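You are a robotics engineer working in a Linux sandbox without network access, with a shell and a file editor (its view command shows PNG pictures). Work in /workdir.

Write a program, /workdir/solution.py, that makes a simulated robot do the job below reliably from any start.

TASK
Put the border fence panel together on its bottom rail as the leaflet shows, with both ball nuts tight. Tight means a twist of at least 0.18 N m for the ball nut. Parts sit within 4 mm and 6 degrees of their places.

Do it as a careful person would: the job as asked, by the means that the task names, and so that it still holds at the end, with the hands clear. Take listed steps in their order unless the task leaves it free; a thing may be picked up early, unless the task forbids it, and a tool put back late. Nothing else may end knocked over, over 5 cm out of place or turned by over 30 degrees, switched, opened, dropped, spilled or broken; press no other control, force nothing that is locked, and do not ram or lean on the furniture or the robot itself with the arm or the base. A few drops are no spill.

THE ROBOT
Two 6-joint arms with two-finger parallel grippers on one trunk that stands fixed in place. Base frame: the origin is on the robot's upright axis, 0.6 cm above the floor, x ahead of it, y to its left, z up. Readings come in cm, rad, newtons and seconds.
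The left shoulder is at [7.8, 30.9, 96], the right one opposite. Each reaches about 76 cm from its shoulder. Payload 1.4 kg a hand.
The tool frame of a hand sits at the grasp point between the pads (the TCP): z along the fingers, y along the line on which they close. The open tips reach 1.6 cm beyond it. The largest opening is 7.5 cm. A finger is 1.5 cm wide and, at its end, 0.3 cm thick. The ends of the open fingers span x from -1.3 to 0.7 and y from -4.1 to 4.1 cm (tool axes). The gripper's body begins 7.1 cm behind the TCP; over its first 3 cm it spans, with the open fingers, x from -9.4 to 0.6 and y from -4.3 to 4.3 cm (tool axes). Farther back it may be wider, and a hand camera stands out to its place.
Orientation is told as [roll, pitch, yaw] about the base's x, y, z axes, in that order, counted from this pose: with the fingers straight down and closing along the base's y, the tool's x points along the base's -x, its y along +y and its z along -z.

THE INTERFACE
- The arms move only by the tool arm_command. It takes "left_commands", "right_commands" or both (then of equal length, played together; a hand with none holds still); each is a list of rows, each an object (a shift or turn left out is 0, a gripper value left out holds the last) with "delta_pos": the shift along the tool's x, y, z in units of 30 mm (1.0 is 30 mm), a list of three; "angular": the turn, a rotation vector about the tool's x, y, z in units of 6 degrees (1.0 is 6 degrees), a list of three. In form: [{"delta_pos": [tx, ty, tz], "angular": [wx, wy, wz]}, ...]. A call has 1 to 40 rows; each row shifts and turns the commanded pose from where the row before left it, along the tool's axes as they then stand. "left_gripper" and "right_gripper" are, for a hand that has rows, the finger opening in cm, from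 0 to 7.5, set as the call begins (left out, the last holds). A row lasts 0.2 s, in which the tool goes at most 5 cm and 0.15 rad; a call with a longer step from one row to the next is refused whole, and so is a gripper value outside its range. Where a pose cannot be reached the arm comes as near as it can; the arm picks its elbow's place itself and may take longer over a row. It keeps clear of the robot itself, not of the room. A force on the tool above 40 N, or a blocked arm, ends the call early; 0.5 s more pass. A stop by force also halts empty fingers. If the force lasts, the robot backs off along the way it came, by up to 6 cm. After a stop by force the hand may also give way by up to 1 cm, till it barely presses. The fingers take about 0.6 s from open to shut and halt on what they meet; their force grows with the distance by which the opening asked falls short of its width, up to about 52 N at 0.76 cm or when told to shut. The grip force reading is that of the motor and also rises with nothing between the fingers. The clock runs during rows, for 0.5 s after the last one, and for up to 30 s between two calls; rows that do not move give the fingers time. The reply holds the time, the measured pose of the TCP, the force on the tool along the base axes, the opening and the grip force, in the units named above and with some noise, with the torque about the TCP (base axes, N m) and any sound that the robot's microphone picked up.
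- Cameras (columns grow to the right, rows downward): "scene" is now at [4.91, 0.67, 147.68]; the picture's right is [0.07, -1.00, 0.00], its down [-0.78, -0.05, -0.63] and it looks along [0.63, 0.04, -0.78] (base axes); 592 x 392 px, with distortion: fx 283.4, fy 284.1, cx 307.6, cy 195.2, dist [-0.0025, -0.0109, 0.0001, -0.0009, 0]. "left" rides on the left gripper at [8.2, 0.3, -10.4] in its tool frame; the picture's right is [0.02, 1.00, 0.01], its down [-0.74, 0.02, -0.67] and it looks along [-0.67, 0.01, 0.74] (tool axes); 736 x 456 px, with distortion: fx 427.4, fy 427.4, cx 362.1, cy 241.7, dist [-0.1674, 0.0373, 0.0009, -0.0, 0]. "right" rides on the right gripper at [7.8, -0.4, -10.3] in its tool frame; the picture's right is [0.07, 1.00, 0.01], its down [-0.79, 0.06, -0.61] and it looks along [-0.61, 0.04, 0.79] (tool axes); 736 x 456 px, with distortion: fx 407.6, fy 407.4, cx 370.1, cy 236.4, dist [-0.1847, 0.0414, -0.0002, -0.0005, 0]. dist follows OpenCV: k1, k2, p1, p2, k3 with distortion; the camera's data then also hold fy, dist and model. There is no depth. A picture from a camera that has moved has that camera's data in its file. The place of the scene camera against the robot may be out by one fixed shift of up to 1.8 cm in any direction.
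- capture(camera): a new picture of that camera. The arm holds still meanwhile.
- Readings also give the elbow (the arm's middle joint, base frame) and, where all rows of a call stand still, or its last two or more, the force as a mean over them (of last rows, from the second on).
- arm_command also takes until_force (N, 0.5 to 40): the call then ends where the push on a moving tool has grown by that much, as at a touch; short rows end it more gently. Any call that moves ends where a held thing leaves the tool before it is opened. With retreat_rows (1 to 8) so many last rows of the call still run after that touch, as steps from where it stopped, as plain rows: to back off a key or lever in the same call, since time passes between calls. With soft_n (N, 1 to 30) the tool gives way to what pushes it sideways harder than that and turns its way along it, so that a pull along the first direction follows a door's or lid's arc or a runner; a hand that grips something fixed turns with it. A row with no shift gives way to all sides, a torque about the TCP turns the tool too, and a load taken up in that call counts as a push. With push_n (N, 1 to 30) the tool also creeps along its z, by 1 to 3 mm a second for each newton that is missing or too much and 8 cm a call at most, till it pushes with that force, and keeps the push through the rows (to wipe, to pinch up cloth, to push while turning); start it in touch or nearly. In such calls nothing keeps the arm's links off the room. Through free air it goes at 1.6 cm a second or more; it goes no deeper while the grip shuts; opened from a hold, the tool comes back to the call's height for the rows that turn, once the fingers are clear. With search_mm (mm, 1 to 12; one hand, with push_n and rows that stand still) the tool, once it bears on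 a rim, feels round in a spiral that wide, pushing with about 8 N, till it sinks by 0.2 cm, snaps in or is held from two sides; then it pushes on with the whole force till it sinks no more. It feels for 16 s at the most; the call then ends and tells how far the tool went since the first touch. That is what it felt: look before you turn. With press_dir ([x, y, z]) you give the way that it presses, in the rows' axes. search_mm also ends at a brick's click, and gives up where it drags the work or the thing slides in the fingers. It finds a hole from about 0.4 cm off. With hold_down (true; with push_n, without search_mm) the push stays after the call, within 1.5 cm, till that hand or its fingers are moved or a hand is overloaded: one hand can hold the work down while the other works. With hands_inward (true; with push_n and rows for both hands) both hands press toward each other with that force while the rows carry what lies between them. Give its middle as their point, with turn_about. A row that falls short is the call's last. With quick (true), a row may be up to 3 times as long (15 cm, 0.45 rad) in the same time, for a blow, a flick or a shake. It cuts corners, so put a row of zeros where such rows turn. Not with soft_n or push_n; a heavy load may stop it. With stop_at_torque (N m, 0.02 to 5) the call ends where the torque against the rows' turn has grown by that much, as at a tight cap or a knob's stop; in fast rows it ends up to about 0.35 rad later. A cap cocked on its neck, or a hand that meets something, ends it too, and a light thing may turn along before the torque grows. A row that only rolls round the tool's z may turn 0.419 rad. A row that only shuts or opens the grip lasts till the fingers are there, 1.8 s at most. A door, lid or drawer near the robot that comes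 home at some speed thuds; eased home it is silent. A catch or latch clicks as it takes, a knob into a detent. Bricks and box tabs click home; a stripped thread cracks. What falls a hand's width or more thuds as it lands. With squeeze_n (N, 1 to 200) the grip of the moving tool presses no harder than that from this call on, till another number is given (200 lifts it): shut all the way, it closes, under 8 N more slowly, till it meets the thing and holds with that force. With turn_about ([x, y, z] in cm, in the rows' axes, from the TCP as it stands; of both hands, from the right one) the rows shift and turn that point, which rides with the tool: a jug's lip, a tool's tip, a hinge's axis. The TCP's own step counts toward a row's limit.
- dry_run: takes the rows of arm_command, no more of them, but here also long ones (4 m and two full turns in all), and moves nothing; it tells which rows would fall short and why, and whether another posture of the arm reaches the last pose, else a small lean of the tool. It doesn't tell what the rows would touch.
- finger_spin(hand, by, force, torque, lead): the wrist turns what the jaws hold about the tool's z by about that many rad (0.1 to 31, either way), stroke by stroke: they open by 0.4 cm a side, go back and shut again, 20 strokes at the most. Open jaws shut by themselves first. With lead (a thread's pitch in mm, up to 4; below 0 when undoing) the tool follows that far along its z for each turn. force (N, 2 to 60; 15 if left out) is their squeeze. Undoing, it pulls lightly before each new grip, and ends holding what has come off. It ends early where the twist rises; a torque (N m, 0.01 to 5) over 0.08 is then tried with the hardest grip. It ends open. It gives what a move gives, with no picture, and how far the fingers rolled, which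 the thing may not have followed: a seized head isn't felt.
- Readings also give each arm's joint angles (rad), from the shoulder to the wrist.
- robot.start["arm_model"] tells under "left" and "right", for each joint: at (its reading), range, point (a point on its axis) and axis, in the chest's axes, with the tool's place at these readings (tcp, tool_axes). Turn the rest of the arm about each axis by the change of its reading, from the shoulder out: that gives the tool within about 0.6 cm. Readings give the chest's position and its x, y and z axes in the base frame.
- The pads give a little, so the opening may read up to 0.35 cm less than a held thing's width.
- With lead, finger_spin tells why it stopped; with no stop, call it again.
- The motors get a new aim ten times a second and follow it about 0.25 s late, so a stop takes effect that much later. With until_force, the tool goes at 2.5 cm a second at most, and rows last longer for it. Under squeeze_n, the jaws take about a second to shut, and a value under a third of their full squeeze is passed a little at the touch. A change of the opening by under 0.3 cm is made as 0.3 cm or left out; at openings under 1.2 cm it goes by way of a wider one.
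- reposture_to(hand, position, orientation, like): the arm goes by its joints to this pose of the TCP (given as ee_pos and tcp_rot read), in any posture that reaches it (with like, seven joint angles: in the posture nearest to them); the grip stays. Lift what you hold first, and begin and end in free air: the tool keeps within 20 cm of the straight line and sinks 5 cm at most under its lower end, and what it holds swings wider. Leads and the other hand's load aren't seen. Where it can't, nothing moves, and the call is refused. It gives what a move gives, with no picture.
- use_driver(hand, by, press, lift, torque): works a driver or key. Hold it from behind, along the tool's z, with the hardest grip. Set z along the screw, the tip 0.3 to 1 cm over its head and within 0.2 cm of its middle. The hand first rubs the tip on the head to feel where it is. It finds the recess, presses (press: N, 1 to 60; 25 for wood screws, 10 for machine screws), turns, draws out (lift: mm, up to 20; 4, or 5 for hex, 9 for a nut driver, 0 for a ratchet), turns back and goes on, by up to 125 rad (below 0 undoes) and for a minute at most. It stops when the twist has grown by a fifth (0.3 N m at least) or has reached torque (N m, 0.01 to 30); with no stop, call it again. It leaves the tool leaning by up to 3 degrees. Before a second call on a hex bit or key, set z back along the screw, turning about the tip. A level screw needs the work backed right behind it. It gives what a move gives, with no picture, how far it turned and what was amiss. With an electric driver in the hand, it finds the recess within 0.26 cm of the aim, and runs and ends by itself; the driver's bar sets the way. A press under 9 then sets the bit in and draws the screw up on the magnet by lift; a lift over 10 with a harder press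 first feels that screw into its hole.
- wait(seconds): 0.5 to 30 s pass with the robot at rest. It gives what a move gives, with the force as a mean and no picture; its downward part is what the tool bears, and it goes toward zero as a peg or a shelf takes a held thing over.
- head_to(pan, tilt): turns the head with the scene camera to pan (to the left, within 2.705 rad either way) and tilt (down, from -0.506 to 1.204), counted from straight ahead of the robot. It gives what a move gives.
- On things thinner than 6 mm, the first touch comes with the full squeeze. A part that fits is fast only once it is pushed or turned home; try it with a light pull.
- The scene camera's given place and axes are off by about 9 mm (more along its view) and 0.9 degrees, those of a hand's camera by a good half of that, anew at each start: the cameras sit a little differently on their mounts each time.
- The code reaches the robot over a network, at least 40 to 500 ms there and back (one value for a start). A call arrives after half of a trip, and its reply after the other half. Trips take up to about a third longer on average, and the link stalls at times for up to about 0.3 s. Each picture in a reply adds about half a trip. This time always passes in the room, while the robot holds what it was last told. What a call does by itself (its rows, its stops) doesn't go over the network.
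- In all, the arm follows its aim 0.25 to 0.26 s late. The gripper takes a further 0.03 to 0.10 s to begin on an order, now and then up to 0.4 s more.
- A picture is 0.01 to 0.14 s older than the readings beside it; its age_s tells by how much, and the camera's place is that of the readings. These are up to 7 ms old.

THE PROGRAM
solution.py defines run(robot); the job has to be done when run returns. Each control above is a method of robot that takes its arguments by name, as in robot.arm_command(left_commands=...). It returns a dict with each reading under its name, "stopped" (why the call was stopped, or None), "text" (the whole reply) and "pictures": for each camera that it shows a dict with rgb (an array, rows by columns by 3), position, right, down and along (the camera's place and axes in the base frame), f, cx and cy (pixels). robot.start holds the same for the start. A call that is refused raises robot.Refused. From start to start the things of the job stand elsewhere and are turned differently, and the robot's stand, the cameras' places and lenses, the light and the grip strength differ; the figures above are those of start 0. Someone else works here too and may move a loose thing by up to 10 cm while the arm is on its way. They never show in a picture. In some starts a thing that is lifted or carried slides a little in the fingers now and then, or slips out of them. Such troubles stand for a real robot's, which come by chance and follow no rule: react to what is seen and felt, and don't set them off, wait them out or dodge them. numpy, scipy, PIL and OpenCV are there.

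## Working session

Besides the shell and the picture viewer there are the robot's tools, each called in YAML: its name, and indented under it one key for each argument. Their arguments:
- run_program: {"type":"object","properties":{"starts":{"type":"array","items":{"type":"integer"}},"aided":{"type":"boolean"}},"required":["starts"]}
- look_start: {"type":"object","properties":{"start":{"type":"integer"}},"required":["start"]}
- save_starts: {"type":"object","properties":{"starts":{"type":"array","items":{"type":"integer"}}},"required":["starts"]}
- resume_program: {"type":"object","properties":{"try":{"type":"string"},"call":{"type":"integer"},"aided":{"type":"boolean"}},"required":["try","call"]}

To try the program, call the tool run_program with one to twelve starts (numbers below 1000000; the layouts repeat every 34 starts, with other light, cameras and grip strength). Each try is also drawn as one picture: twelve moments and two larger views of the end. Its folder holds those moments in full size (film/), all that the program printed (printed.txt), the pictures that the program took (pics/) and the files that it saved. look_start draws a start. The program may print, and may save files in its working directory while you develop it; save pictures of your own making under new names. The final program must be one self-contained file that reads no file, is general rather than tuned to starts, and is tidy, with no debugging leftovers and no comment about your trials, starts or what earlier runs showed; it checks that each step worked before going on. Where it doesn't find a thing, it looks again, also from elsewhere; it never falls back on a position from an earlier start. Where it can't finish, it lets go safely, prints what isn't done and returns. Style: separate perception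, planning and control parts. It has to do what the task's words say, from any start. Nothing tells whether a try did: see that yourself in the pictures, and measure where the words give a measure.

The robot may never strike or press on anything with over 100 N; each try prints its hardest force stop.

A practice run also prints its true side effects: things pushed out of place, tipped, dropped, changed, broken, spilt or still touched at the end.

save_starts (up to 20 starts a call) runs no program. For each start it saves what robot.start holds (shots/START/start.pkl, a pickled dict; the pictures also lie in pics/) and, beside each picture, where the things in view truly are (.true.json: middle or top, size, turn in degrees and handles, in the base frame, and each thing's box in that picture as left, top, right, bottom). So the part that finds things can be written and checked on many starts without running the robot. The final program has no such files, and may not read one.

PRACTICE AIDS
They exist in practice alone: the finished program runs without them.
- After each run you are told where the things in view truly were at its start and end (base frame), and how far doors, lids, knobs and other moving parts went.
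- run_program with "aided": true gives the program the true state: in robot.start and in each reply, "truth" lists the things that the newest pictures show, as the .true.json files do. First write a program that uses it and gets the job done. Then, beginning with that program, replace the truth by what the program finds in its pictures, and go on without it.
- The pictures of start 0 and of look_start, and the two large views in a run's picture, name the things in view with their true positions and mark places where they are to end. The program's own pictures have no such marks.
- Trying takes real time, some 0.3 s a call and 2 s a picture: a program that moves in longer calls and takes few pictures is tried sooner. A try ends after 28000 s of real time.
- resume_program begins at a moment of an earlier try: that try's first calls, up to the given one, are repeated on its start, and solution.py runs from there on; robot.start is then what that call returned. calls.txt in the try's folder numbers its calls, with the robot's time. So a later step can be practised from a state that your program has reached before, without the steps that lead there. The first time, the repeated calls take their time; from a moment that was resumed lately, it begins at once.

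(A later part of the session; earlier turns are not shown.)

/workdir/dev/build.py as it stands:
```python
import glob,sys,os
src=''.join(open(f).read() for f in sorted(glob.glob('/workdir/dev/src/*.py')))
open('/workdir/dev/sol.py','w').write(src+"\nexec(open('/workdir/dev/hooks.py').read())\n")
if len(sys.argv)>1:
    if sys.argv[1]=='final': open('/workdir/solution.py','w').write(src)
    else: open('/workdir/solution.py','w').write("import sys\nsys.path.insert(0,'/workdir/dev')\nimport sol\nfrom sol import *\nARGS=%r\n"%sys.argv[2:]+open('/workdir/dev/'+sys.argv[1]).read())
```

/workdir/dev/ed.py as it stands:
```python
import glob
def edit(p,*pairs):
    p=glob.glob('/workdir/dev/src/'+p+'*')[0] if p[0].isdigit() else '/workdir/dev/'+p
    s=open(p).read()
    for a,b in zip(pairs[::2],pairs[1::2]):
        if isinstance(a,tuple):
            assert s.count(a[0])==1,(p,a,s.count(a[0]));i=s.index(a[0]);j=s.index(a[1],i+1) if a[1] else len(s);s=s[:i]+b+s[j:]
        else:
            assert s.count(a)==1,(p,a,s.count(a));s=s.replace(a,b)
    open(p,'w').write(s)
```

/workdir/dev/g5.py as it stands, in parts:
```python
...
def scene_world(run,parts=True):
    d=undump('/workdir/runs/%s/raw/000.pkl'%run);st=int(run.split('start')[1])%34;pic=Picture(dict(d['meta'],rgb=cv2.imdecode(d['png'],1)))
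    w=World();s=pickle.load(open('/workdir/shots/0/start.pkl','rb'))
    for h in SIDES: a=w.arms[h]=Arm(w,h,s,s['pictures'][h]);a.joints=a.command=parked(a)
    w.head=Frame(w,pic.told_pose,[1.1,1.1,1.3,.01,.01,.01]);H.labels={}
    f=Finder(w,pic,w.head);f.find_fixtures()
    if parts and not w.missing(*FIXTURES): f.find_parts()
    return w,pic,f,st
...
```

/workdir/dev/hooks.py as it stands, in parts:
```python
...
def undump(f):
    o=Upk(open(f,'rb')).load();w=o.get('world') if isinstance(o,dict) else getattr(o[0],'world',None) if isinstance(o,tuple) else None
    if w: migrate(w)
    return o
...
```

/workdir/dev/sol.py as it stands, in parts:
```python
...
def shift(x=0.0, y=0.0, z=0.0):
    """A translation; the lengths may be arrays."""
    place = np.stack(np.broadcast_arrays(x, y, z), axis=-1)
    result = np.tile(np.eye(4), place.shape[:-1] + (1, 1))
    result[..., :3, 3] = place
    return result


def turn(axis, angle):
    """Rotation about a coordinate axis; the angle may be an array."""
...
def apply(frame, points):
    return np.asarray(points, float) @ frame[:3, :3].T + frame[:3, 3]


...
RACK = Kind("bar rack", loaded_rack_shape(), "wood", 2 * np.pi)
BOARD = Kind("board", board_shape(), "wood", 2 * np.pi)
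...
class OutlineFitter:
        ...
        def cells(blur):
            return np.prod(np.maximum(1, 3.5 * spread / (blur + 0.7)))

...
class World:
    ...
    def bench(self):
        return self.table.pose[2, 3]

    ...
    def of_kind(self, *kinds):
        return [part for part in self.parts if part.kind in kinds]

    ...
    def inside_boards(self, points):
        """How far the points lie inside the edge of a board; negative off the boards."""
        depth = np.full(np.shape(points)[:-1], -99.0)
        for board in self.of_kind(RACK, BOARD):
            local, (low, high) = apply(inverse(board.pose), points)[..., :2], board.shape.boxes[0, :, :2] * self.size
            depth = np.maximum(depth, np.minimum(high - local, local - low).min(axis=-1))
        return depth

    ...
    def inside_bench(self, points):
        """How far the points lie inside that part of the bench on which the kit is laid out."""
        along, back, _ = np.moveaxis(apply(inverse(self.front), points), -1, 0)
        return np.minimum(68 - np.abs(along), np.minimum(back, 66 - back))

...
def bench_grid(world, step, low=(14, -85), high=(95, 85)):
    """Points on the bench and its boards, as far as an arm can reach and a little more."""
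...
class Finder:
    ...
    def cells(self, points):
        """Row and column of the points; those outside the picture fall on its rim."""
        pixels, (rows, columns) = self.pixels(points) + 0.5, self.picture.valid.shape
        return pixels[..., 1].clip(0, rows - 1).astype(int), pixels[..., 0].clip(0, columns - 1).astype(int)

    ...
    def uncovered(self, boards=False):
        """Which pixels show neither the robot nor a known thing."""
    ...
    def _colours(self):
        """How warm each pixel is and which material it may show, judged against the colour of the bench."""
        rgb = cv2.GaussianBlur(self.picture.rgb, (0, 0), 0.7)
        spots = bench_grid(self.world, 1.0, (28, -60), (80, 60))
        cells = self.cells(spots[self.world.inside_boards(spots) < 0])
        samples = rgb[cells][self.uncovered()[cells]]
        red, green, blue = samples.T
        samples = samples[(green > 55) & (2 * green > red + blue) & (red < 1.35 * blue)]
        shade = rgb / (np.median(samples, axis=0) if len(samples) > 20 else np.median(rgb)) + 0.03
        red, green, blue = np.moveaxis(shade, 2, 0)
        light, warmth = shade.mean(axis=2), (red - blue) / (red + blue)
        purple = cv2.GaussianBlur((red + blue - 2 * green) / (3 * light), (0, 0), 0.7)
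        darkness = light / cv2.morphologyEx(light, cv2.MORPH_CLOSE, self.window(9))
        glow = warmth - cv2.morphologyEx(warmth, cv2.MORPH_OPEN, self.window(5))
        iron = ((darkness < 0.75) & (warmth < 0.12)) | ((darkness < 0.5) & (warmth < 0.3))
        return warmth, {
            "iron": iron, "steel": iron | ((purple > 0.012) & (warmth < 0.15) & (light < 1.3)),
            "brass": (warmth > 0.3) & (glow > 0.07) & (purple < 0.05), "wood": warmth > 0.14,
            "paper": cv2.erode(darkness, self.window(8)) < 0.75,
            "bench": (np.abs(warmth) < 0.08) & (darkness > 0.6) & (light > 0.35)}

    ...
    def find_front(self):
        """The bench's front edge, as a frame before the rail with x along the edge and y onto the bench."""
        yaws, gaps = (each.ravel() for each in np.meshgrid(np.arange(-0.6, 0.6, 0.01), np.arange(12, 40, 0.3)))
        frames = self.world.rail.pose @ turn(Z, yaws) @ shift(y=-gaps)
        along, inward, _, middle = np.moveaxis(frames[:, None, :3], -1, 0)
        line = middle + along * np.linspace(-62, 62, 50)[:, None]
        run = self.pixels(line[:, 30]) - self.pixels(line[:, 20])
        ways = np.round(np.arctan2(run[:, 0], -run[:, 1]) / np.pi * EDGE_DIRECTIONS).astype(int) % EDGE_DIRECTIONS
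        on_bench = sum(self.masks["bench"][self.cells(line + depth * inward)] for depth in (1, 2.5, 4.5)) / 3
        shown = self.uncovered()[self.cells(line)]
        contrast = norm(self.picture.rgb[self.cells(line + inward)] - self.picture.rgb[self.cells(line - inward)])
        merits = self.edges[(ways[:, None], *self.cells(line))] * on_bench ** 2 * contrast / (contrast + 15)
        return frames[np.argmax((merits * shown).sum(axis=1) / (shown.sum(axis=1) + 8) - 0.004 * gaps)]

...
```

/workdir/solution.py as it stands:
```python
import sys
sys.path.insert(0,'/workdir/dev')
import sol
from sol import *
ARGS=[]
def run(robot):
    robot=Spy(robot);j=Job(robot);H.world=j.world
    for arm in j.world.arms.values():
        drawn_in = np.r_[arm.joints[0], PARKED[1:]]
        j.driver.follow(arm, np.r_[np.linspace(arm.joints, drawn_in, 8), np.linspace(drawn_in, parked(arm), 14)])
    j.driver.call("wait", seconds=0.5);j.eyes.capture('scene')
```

```bash
cd /workdir/dev; cat > g6.py <<'E'
from g5 import *
import glob
for run in sorted(glob.glob('/workdir/runs/0[23]*_start*')):
    import os
    if not os.path.exists(run+'/raw/000.pkl'): continue
    run=run.split('/')[-1]
    try:
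        d=undump('/workdir/runs/%s/raw/000.pkl'%run)
        if d['meta']['cx']>330: continue
        w,pic,f,st=scene_world(run,False)
    except Exception as e: print(run,e);continue
    rgb=cv2.GaussianBlur(pic.rgb,(0,0),.7)
    spots=bench_grid(w,1.0,(28,-60),(80,60));cells=f.cells(spots[w.inside_boards(spots)<0]);s=rgb[cells][f.uncovered()[cells]]
    r,g,b=s.T
    m=np.median(s,axis=0)
    print(run,m.round(),'p %.3f'%((m[0]+m[2]-2*m[1])/m.sum()),'pass %.2f %.2f %.2f'%((g>55).mean(),(2*g>r+b).mean(),(r<1.35*b).mean()),flush=True)
E
OMP_NUM_THREADS=1 timeout 550 python3 g6.py 2>&1 | tail -60
```

```text
020_start1 [133. 135. 115.] p -0.057 pass 0.97 0.98 0.95
020_start13 [169. 158. 128.] p -0.041 pass 0.96 0.97 0.81
020_start2 [120. 141. 129.] p -0.084 pass 0.98 1.00 0.98
020_start21 [136. 149. 140.] p -0.055 pass 0.99 0.99 0.98
020_start3 [175. 199. 167.] p -0.104 pass 0.99 1.00 0.97
020_start5 [164. 165. 129.] p -0.079 pass 0.99 1.00 0.93
020_start6 [156. 151. 123.] p -0.053 pass 0.99 0.99 0.91
020_start7 [138. 141. 131.] p -0.031 pass 0.99 0.96 0.97
020_start8 [131. 125. 113.] p -0.018 pass 0.98 0.94 0.95
020_start9 [116. 121. 104.] p -0.062 pass 0.99 1.00 0.96
021_start0 [126. 129. 116.] p -0.041 pass 0.97 0.98 0.96
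021_start13 [169. 159. 129.] p -0.043 pass 0.96 0.97 0.82
021_start6 [155. 150. 123.] p -0.053 pass 0.99 0.99 0.92
022_start1 [132. 135. 115.] p -0.057 pass 0.97 0.99 0.95
022_start13 [169. 159. 129.] p -0.044 pass 0.96 0.97 0.82
022_start17 [125. 130. 113.] p -0.059 pass 0.99 1.00 0.95
022_start19 [156. 161. 147.] p -0.042 pass 0.99 0.98 0.94
022_start2 [121. 142. 130.] p -0.086 pass 0.98 1.00 0.98
022_start4 [153. 154. 132.] p -0.054 pass 1.00 1.00 0.95
023_start10 [ 99. 102.  97.] p -0.024 pass 0.97 0.93 0.95
023_start12 [140. 155. 139.] p -0.071 pass 0.99 0.99 0.97
023_start8 [131. 125. 113.] p -0.018 pass 0.98 0.94 0.95
024_start10 [ 99. 102.  97.] p -0.023 pass 0.97 0.93 0.96
024_start12 [140. 155. 138.] p -0.071 pass 0.98 0.99 0.97
024_start16 [120. 132. 116.] p -0.076 pass 0.98 0.99 0.96
024_start8 [131. 125. 112.] p -0.017 pass 0.98 0.94 0.95
029_start10 [ 99. 102.  97.] p -0.024 pass 0.97 0.93 0.95
029_start12 [141. 155. 139.] p -0.071 pass 0.99 0.99 0.97
036_start0 [126. 129. 116.] p -0.040 pass 0.97 0.99 0.96
036_start10 [ 99. 102.  97.] p -0.024 pass 0.97 0.93 0.96
036_start13 [169. 159. 129.] p -0.044 pass 0.96 0.97 0.81
036_start16 [120. 132. 116.] p -0.076 pass 0.98 0.99 0.96
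036_start2 [121. 142. 129.] p -0.086 pass 0.98 1.00 0.98
036_start8 [131. 125. 112.] p -0.019 pass 0.98 0.94 0.95
038_start1 [132. 135. 115.] p -0.057 pass 0.97 0.99 0.95
038_start14 [162. 144. 134.] p 0.018 pass 0.93 0.02 0.90
038_start21 [135. 149. 139.] p -0.057 pass 0.99 0.99 0.98
038_start3 [175. 199. 167.] p -0.104 pass 0.99 1.00 0.96
038_start34 [112. 126. 112.] p -0.084 pass 0.96 0.99 0.94
038_start42 [142. 142. 121.] p -0.050 pass 0.98 1.00 0.94
038_start47 [141. 135. 111.] p -0.045 pass 1.00 0.98 0.93
038_start50 [116. 127. 108.] p -0.086 pass 0.99 0.99 0.96
```

```bash
cd /workdir/dev; sed -n '/^class Part/,/^class Arm/p' src/30_belief.py | head -80; sed -n '/^class World/,$p' src/30_belief.py
```

```text
class Part(Frame):
    """A thing on the bench. It has a seat once it is fitted.

    A loose part is only a suspect till a hand has seen it, and is sure once seen from a second side.
    The haunts of a held part are the poses that it came from and is bound for.
    """
    is_tight = False

    def __init__(self, world, kind, place, parent):
        super().__init__(world, inverse(parent.pose) @ place, np.zeros(6), parent)
        self.kind, self.shape, self.seat, self.setbacks, self.haunts = kind, kind.shape, None, 0, []
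        self.certainty, self.first_bearing = SURE if kind in FIXTURES else SUSPECT, None
        world.parts.append(self)

    def correct(self, change):
        """A nut's turn about its own axis cannot be seen, and is left as it is."""
        super().correct(np.r_[change[:5], 0] if self.kind is NUT else change)

    def note_sighting(self, camera):
        bearing = unit(camera.pose[:3, 3] - self.centre)
        if self.certainty == SUSPECT:
            self.certainty, self.first_bearing = SEEN, bearing
        elif self.certainty == SEEN and self.world.missing(self.kind) and bearing @ self.first_bearing < NEW_SIDE:
            self.certainty = SURE

    @property
    def size(self):
        return self.world.size_of(self.kind)

    @property
    def centre(self):
        return self.point(*self.shape.centre)

    @property
    def is_held(self):
        return isinstance(self.parent, Arm)

    @property
    def is_loose(self):
        return self.kind in LOOSE_KINDS and not (self.seat or self.is_held)

    @property
    def is_locked(self):
        """Whether it is kept in its seat by a part fitted later, or by its own thread."""
        keepers = {SHOE: (PLAIN, TWISTED), TOP_RAIL: (NUT,), **dict.fromkeys(BARS, (TOP_RAIL,))}.get(self.kind, ())
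        seats = [other.seat for other in self.world.of_kind(*keepers) if other.seat and self.seat]
        return self.is_tight or any(self.kind is not SHOE or seat.x == self.seat.x for seat in seats)

    def upset(self, far):
        """Admits that it may have slid in the fingers, or been pushed along the bench, by about so far."""
        if self.is_held:
            self.loosen(far * np.array([0.6, 0.03, 0.6, 0.03, 0.2, 0.03]), self.parent.pose)
        else:
            turning = min(2 * far / self.shape.extent[0], 0.3 if self.kind in FIXTURES else 0.5)
            self.loosen([far, far, 0.01, 0.001, 0.001, turning], shift(*self.centre))

    def come_to_rest(self, place):
        """It has sunk to the height and the lean of this pose, about where it was."""
        middle = shift(*self.centre)
        offset = to_twist(inverse(middle) @ self.pose @ inverse(place) @ middle)
        resting = middle @ from_twist(offset * (1, 1, 0, 0, 0, 1)) @ inverse(middle) @ place
        self.local = inverse(self.parent.pose) @ resting
        self.upset(0.3 * abs(offset[Z]))

    def point(self, x=0.0, y=0.0, z=0.0):
        return apply(self.pose, self.size * np.array([x, y, z]))


class Arm:
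class World:
    """All that is known about where things are, with one joint covariance."""

    def __init__(self):
        self.covariance = np.zeros((0, 0))
        self.members, self.parts, self.clutter, self.hunches = [], [], [], []
        self.arms, self.head, self.rail, self.front, self.clue = {}, None, None, None, None
        self.kit = KitSize(self)
        self.table = Frame(self, shift(z=USUAL_BENCH_HEIGHT), [0, 0, 1.5, 0.002, 0.002, 0])

    @property
    def size(self):
        return self.kit.value

    @property
    def bench(self):
        return self.table.pose[2, 3]

    def size_of(self, kind):
        return 1.0 if kind is LEAFLET else self.size

    def allot(self, member, spread):
        start = len(self.covariance)
        self.covariance = np.pad(self.covariance, (0, len(spread)))
        self.covariance[start:, start:] = np.diag(np.square(spread))
        self.members.append(member)
        return slice(start, start + len(spread))

    def forget(self, part):
        self.parts.remove(part)
        self.members.remove(part)
        self.covariance = np.delete(np.delete(self.covariance, part.slot, 0), part.slot, 1)
        for member in self.members:
            if member.slot.start > part.slot.start:
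                member.slot = slice(member.slot.start - 6, member.slot.stop - 6)

    @property
    def load(self):
        return next((part for part in self.parts if part.is_held), None)

    def other(self, arm):
        return next(each for each in self.arms.values() if each is not arm)

    def nearest_arm(self, point):
        return min(self.arms.values(), key=lambda arm: norm(arm.foot.pose[:3, 3] - point))

    def of_kind(self, *kinds):
        return [part for part in self.parts if part.kind in kinds]

    def missing(self, *kinds):
        return max(0, sum(kind.count for kind in kinds) - sum(part.certainty == SURE for part in self.of_kind(*kinds)))

    @property
    def unsure(self):
        return [part for part in self.parts if part.certainty < SURE]

    @property
    def suspects(self):
        return [part for part in self.parts if part.certainty == SUSPECT]

    def inside_boards(self, points):
        """How far the points lie inside the edge of a board; negative off the boards."""
        depth = np.full(np.shape(points)[:-1], -99.0)
        for board in self.of_kind(RACK, BOARD):
            local, (low, high) = apply(inverse(board.pose), points)[..., :2], board.shape.boxes[0, :, :2] * self.size
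            depth = np.maximum(depth, np.minimum(high - local, local - low).min(axis=-1))
        return depth

    def off_chocks(self, points):
        """How far the points lie from that half of the board on which the top rail's chocks stand."""
        board = self.of_kind(BOARD)[0]
        along, back, _ = np.moveaxis((points - board.centre) @ board.pose[:3, :3], -1, 0)
        side = np.sign((self.rail.centre - board.centre) @ board.pose[:3, 0])
        return np.maximum(np.abs(along * side - 7) - 3, np.abs(back) - 10)

    def inside_bench(self, points):
        """How far the points lie inside that part of the bench on which the kit is laid out."""
        along, back, _ = np.moveaxis(apply(inverse(self.front), points), -1, 0)
        return np.minimum(68 - np.abs(along), np.minimum(back, 66 - back))

    def support(self, points):
        """Height of the bench, or of a board on it, under the points."""
        return self.bench + BOARD_THICKNESS * self.size * (self.inside_boards(points) > 0)

    def on_rail(self, x, z):
        return self.rail.pose @ shift(x * self.size, 0, z * self.size)

    def is_on_panel(self, point):
        along, across, height = apply(inverse(self.rail.pose), point) / self.size
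        return abs(along) < 17 and abs(across) < 3 and height > RAIL_TOP

    def absorb(self, rows, information, pull):
        """Kalman update by evidence, in information form, on rows @ error."""
        cross = self.covariance @ rows.T
        gain = cross @ np.linalg.inv(np.eye(len(rows)) + information @ rows @ cross)
        self.covariance -= gain @ information @ cross.T
        self.covariance = (self.covariance + self.covariance.T) / 2
        change = gain @ pull
        for member in self.members:
            member.correct(change[member.slot])

    def constrain(self, rows, misses, spreads):
        weights = np.diag(1 / np.square(spreads))
        self.absorb(np.atleast_2d(rows), weights, weights @ misses)

    @staticmethod
    def relative_rows(frame, reference):
        """The twist of a frame against a reference frame, for each unknown of the filter."""
        return frame.sensitivity() - adjoint(inverse(frame.pose) @ reference.pose) @ reference.sensitivity()

    def doubt(self, frame, reference, point):
        """Covariance, in world axes, of a point riding on a frame, against a reference frame."""
        rows = (adjoint(shift(*-point) @ frame.pose) @ self.relative_rows(frame, reference))[:3]
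        return rows @ self.covariance @ rows.T

    def seize(self, arm, part):
        """The fingers have shut on a part. It now rides on the tool, midway between them and,
        unless their gap shows that they hold it over its corners, square to them."""
        part.haunts = [part.pose]
        part.ride_on(arm)
        part.seat = None
        part.loosen([0.05, 0.3, 0.05, 0.04, 0.015, 0.04], arm.pose)
        along, _, height = apply(inverse(part.local), (0, 0, 0.8))
        middle = (along * (part.kind is TOP_RAIL), 0, BALL_HEIGHT * self.size if part.kind is NUT else height)
        is_round = part.kind is NUT or (part.kind is FINIAL and height > 3)
        flat_axes = [] if is_round else [Z]
        if not is_round and (arm.opening < part.kind.width * self.size + 0.02 or part.kind is TOP_RAIL):
            flat_axes.append(np.abs(part.local[1, :2]).argmin())
            if part.kind is not TOP_RAIL:
                part.correct([0, 0, 0, 0, 0, wrap(np.arctan2(part.local[1, 1], part.local[1, 0]), QUARTER)])
        else:
            part.loosen([0, 0, 0, 0, 0, 0.12])
        middle, axes = apply(part.local, middle), part.local[:3, flat_axes].T
        rows = adjoint(shift(*-middle) @ part.local) @ self.relative_rows(part, arm)
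        self.constrain(np.r_[rows[[Y]], np.cross(axes, (0, 1, 0)) @ rows[3:]],
                       -np.r_[middle[Y], axes[:, Y]], [0.03] + [0.015] * len(axes))

    def lose(self, part):
        """The part is no longer where it was; it is to be looked for near there, and at its haunts on the panel."""
        self.clue = part.centre
        places = part.haunts if part.is_held else [part.pose]
        self.hunches += [(part.kind, place) for place in places if self.is_on_panel(apply(place, part.shape.centre))]
        self.forget(part)

    def screen(self, eye, owner, ignore=()):
        """What may block the view from the pose 'eye' of a camera on the arm 'owner'."""
        to_eye = inverse(eye)
        solids = [(to_eye @ part.pose, part.shape.slabs[int(part.kind is RACK):] * part.size, 0.06)
                  for part in self.parts if part not in ignore and part.kind is not BOARD]
        solids.append((to_eye, ROBOT_BODY.slabs[:1], 0.0))
        spheres = [np.zeros((0, 4))]
        for arm in self.arms.values():
            hand = inverse(arm.camera.local) if arm is owner else to_eye @ arm.pose
            if arm not in ignore:
                solids.append((hand, hand_shape(arm.opening).slabs, 0.1 if arm is owner else 0.3))
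            if arm is not owner:
                centres, radii = arm.spheres(arm.joints, arm.opening)
                spheres.append(np.c_[apply(to_eye, centres), radii + 0.3][radii > 0.78])
        return Screen(solids, np.vstack(spheres))

    def in_view(self, lens, eye, owner, points, ignore=()):
        seen = apply(inverse(eye), points)
        return lens.shows(seen) & ~self.screen(eye, owner, ignore).hides(seen)

    def share_in_view(self, lens, eye, owner, part, ignore=()):
        """How much of a part a camera sees. A bar cannot be told without its top."""
        shape = part.shape
        points = apply(part.pose, np.r_[shape.core, [UP * (shape.extent[2] + 0.5)]] * part.size)
        shown = self.in_view(lens, eye, owner, points, [part, *ignore])
        return shown[:-1].mean() * (shown[-1] or part.kind not in BARS)

    def match(self, picture, camera, thing):
        """Fits a part, or an arm's fingers, to a picture. Changes nothing."""
        is_part = isinstance(thing, Part)
        rows = np.r_[self.relative_rows(thing, camera), np.zeros((1, len(self.covariance)))]
        rows[6, self.kit.slot] = is_part
        shape, size = (thing.shape, thing.size) if is_part else (hand_shape(thing.opening), 1.0)
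        seen = inverse(camera.pose) @ thing.pose
        floor = fit_floor(seen, shape)
        screen = self.screen(camera.pose, camera.parent, [thing] + self.suspects * (camera is not self.head))
        fit = OutlineFitter(picture, shape, seen, size, rows @ self.covariance @ rows.T + floor, screen).fit()
        if fit:
            fit.rows, fit.floor = rows, floor
        return fit

    def accept(self, fit):
        soften = np.linalg.inv(np.eye(7) + fit.information @ fit.floor)
        self.absorb(fit.rows, soften @ fit.information, soften @ fit.pull)

    def measure(self, picture, camera, thing, merit=0.55, upset=0.0):
        """Updates the filter by a sighting of enough merit, trying also if the thing was upset by so far.

        Gives the fit, or None if the thing is out of view.
        """
        fit, kept = self.match(picture, camera, thing), self.covariance.copy()
        for share, gain in ((0.25, 0.06), (1, 0.12)) if fit and upset else ():
            arms = set(self.arms.values()) & ({thing.parent} ^ {camera.parent})
            is_kept_still = thing.parent in arms or thing.is_locked
            if fit.merit < (0.7 if is_kept_still or thing.kind in FIXTURES else 0.85):
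                thing.upset(share * upset * (0.2 if is_kept_still else 1))
                for arm in arms:
                    arm.upset(share * upset)
                moved = self.match(picture, camera, thing)
                if moved and moved.shown > 0.6 * fit.shown and moved.merit > max(0.62, fit.merit + gain):
                    fit, kept = moved, self.covariance.copy()
        self.covariance = kept
        if fit and fit.merit >= merit:
            self.accept(fit)
        return fit

    def tie(self, part, camera, fit):
        """Notes no more of a sighting than the part's heading, and that it lies on that line of sight."""
        eye, axes = camera.pose[:3, 3], part.pose[:3, :3]
        sight = apply(part.pose @ from_twist(fit.change), part.shape.centre * part.size) - eye
        spot = eye + sight * (part.centre - eye)[2] / sight[2]
        place = shift(*spot) @ turn(Z, axes[2] @ fit.change[3:6]) @ shift(*-part.centre) @ part.pose
        part.local = inverse(part.parent.pose) @ place
        across = np.linalg.svd((sight @ axes)[None])[2][1:]
        self.constrain(across @ self.relative_rows(part, camera)[:3], [0, 0], [0.4, 0.4])
```

```bash
cd /workdir/dev; python3 - <<'E'
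from ed import edit
edit('40',
'''        cells = self.cells(spots[self.world.inside_boards(spots) < 0])
        samples = rgb[cells][self.uncovered()[cells]]
        red, green, blue = samples.T
        samples = samples[(green > 55) & (2 * green > red + blue) & (red < 1.35 * blue)]
''','''        if self.world.front is not None:
            spots = spots[(self.world.inside_boards(spots) < 0) & (self.world.inside_bench(spots) > 0)]
        samples = rgb[self.cells(spots)][self.uncovered()[self.cells(spots)]]
        red, green, blue = samples.T
        samples = samples[(green > 55) & (red < 1.45 * blue)]
''',
'''        frames = self.world.rail.pose @ turn(Z, yaws) @ shift(y=-gaps)
''','''        frames = self.world.rail.pose @ turn(Z, yaws) @ shift(y=-gaps)
        for board in self.world.of_kind(RACK, BOARD):
            corners = apply(board.pose, board.shape.solids[0] * board.size)
            margins = ((corners - frames[:, None, :3, 3]) * frames[:, None, :3, Y]).sum(axis=2).min(axis=1)
            frames = frames[np.abs(margins - 5.5) <= max(7, np.abs(margins - 5.5).min())]
''')
E
python3 build.py; OMP_NUM_THREADS=1 timeout 550 python3 g5.py ../runs/038_start14 ../runs/036_start13 ../runs/020_start* 2>&1 | tail -60
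```

```text
Traceback (most recent call last):
  File "/workdir/dev/g5.py", line 15, in <module>
    run=run.split('/')[-1];w,pic,f,st=scene_world(run,not fix)
                                      ~~~~~~~~~~~^^^^^^^^^^^^^
  File "/workdir/dev/g5.py", line 9, in scene_world
    f=Finder(w,pic,w.head);f.find_fixtures()
                           ~~~~~~~~~~~~~~~^^
  File "/workdir/dev/sol.py", line 1544, in find_fixtures
    world.front = self.find_front()
                  ~~~~~~~~~~~~~~~^^
  File "/workdir/dev/sol.py", line 1506, in find_front
    return frames[np.argmax((merits * shown).sum(axis=1) / (shown.sum(axis=1) + 8) - 0.004 * gaps)]
                            ~~~~~~~~~~~~~~~~~~~~~~~~~~~~~~~~~~~~~~~~~~~~~~~~~~~~~~~^~~~~~~~~~~~~~
ValueError: operands could not be broadcast together with shapes (1187,) (11280,) 
```

```bash
cd /workdir/dev; cat R; grep -n "MOVE\|PUT\|SETBACK" ../runs/038_start3/log.txt | cut -c1-200 | head -40
```

```text
#!/bin/bash
# R run from to [grep -v] [width]
awk -v a=$2 -v b=$3 '{n=substr($1,2)+0; if(n>=a&&n<=b) print}' /workdir/runs/$1/log.txt | grep -v "${4:-CHECK\|scene}" | cut -c1-${5:-170}
21:[55 147] MOVE picket shoe right [33.46 10.3  74.62] cost 0.0 hold [0.61 0.   1.84] tilt 28 open 4.2 -8.4
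28:[67 171] MOVE picket shoe right [33.45 10.22 77.79] cost 0.0 hold [0.62 0.02 1.86] tilt 28 open 3.7 -8.4
31:[80 186] PUT picket shoe (-8.4, np.float64(0.27)) true [-8.46 -0.    4.37] yaw 0 tilt 0 | believed [-8.48 -0.04  4.52] yaw -0.1 lean 0.3
34:[81 186] MOVE picket shoe right [32.35 16.09 74.64] cost 0.0 hold [0.49 0.   1.87] tilt 22 open 4.2 -2.8
41:[94 203] MOVE picket shoe right [32.27 15.99 77.73] cost 0.0 hold [0.54 0.01 1.88] tilt 22 open 3.7 -2.8
44:[104 216] PUT picket shoe (-2.8, np.float64(0.23)) true [-2.73  0.12  4.37] yaw 0 tilt 0 | believed [-2.79  0.07  4.52] yaw -0.0 lean 0.2
47:[105 216] MOVE picket shoe left [33.52 56.65 74.64] cost 0.0 hold [0.48 0.   1.87] tilt 22 open 4.2 2.8
54:[116 232] MOVE picket shoe left [33.36 56.33 78.  ] cost 0.0 hold [0.43 0.01 1.73] tilt 22 open 3.7 2.8
57:[128 260] PUT picket shoe (2.8, np.float64(0.27)) true [2.81 0.08 4.37] yaw 1 tilt 0 | believed [2.83 0.08 4.44] yaw 0.3 lean 0.4
60:[129 260] MOVE picket shoe left [34.31 39.19 75.5 ] cost 0.4 hold [-0.   -0.94  1.65] tilt 46 open 4.2 8.4
67:[144 285] MOVE picket shoe left [34.09 39.11 78.77] cost 0.2 hold [-0.   -0.8   1.63] tilt 47 open 3.7 8.4
71:[155 306] PUT picket shoe (8.4, np.float64(0.13)) true [8.4  0.14 4.37] yaw 1 tilt 0 | believed [ 8.37 -0.02  4.47] yaw 0.9 lean 0.2
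74:[156 306] MOVE plain picket left [49.68 46.22 83.99] cost 0.1 hold [-0.   -0.26 13.48] tilt 40 open 2.7 -8.4
81:[170 331] MOVE plain picket left [49.58 46.07 88.84] cost 0.0 hold [-0.   -0.36 13.48] tilt 41 open 2.3 -8.4
90:[194 375] PUT plain picket (-8.4, np.float64(0.41)) true [-8.36 -0.04 10.88] yaw 0 tilt 0 | believed [-8.3   0.06 10.88] yaw -1.0 lean 0.5
93:[195 375] MOVE plain picket left [50.77 29.87 83.99] cost 0.9 hold [-0.   -0.38 15.65] tilt 70 open 2.7 8.4
100:[209 396] MOVE plain picket left [50.56 29.81 88.51] cost 0.8 hold [ 0.01 -0.42 15.84] tilt 71 open 2.3 8.4
109:[234 439] PUT plain picket (8.4, np.float64(0.64)) true [ 8.5   0.1  10.88] yaw 0 tilt 0 | believed [ 8.32 -0.02 10.75] yaw -0.2 lean 0.7
112:[235 439] MOVE twisted picket left [50.03 40.69 84.88] cost 0.0 hold [-0.   -0.19 16.15] tilt 28 open 2.7 -2.8
119:[249 462] MOVE twisted picket left [49.87 40.53 90.01] cost 0.0 hold [ 0.   -0.13 16.05] tilt 28 open 2.3 -2.8
127:[266 493] PUT twisted picket (-2.8, np.float64(0.25)) true [-2.77  0.02 11.95] yaw 0 tilt 0 | believed [-2.78 -0.01 11.93] yaw -0.5 lean 0.3
130:[267 493] MOVE twisted picket left [50.39 35.26 84.87] cost 0.1 hold [-0.   -0.26 17.7 ] tilt 40 open 2.7 2.8
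137:[280 512] MOVE twisted picket left [50.35 35.18 89.6 ] cost 0.0 hold [-0.   -0.43 17.74] tilt 40 open 2.3 2.8
145:[300 546] PUT twisted picket (2.8, np.float64(0.26)) true [ 2.81  0.08 11.95] yaw 0 tilt 0 | believed [ 2.83  0.03 11.92] yaw -0.4 lean 0.2
148:[301 546] MOVE end post left [41.56 33.63 83.23] cost 0.0 hold [-0.   -0.15 12.59] tilt 22 open 3.5 -14.0
155:[311 562] MOVE end post left [41.47 33.67 88.06] cost 0.0 hold [ 0.   -0.18 12.51] tilt 21 open 3.0 -14.0
160:[323 583] PUT end post (-14.0, np.float64(0.08)) true [-13.91  -0.01  10.13] yaw 0 tilt 0 | believed [-14.06   0.03  10.22] yaw 0.1 lean 0.4
163:[324 583] MOVE end post left [41.07 41.11 83.23] cost 1.1 hold [ 0.11  0.   12.61] tilt 16 open 3.5 [33.   31.   74.69]
170:[335 602] MOVE end post left [40.98 41.17 88.01] cost 1.2 hold [ 0.06 -0.   12.42] tilt 15 open 3.0 [32.   36.   74.69]
173:[344 619] PUT end post None true [-38.93  -2.71   9.81] yaw -20 tilt 0 | believed [-38.93  -2.55   9.9 ] yaw -20.8 lean 0.6
176:[345 619] MOVE end post right [31.74 36.05 83.18] cost 0.2 hold [-0.38 -0.   10.  ] tilt 71 open 3.5 14.0
183:[357 644] MOVE end post right [31.7  35.97 87.85] cost 0.0 hold [-0.27 -0.01  9.98] tilt 70 open 3.0 14.0
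189:[371 674] PUT end post (14.0, np.float64(0.25)) true [14.05  0.06 10.13] yaw 0 tilt 0 | believed [13.96  0.01 10.12] yaw -0.2 lean 0.1
192:[372 674] MOVE punched top rail right [ 49.68 -19.53  76.31] cost 3.0 hold [ 0.03 -0.    1.81] tilt 4 open 4.0 [37.   -3.   73.85]
199:[385 696] MOVE punched top rail right [ 49.73 -19.57  79.62] cost 1.1 hold [ 0.22 -0.    1.88] tilt 3 open 3.5 [36.   -1.   73.85]
202:[396 721] PUT punched top rail None true [ -0.76 -13.81   0.32] yaw 6 tilt 0 | believed [ -0.81 -13.81   0.47] yaw 5.8 lean 0.5
205:[397 721] MOVE punched top rail left [36.11 -1.12 74.29] cost 0.2 hold [-1.77 -0.    1.68] tilt 40 open 3.9 0
212:[412 753] MOVE punched top rail left [35.8  -0.97 77.59] cost 0.0 hold [-1.8  -0.    1.69] tilt 39 open 3.5 0
230:[445 796] PUT punched top rail (0, np.float64(0.14)) true [ 0.   0.  17.6] yaw 0 tilt 0 | believed [-0.1  -0.01 17.6 ] yaw -0.2 lean 0.4
233:[446 796] MOVE ball nut right [ 53.54 -44.41  75.26] cost 2.9 hold [-0.35  0.06  2.7 ] tilt 62 open 3.9 -14.0
```

```bash
cd /workdir/dev; python3 - <<'E'
from ed import edit
edit('40',
'''        for board in self.world.of_kind(RACK, BOARD):
            corners = apply(board.pose, board.shape.solids[0] * board.size)
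            margins = ((corners - frames[:, None, :3, 3]) * frames[:, None, :3, Y]).sum(axis=2).min(axis=1)
            frames = frames[np.abs(margins - 5.5) <= max(7, np.abs(margins - 5.5).min())]
''','''        oddness = 0.004 * gaps
        for board in self.world.of_kind(RACK, BOARD):
            corners = apply(board.pose, board.shape.solids[0] * board.size)
            margins = ((corners - frames[:, None, :3, 3]) * frames[:, None, :3, Y]).sum(axis=2).min(axis=1)
            oddness += 0.05 * np.maximum(np.abs(margins - 5.5) - 5, 0)
''','''(shown.sum(axis=1) + 8) - 0.004 * gaps)]''','''(shown.sum(axis=1) + 8) - oddness)]''',
'''        """The bench's front edge, as a frame before the rail with x along the edge and y onto the bench."""
''','''        """The bench's front edge, which runs close before the boards, as a frame with x along it and y onto the bench."""
''')
E
python3 build.py; OMP_NUM_THREADS=1 timeout 550 python3 g5.py ../runs/038_start14 ../runs/036_start13 ../runs/020_start* 2>&1 | tail -60
```

```text
038_14 le   0  45 -10deg rail  -0  26  -1deg boards 4 2 MISS shoe[46. 46.]
036_13 le  -5  41 -10deg rail  -0  20   5deg boards 4 5
020_1 le  -2  44  -2deg rail   0  21   4deg boards 5 6
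020_13 le  -5  41 -10deg rail  -0  20   5deg boards 4 5
020_2 le  -3  47  -8deg rail  -0  19   1deg boards 5 5
020_21 le  -2  41  -2deg rail  -0  23   0deg boards 5 3
020_3 le   1  43 -11deg rail  -0  22  15deg boards 5 6
020_5 le  -4  44 -10deg rail  -0  16  -3deg boards 4 4
020_6 le   3  40   3deg rail  -0  23  -6deg boards 5 2 MISS shoe[44. 43.]
020_7 le  -2  45 -13deg rail  -0  25   3deg boards 6 4
020_8 le   3  42  -5deg rail  -0  24   2deg boards 3 4
020_9 le  -2  45  -3deg rail  -0  19  -9deg boards 2 8
```

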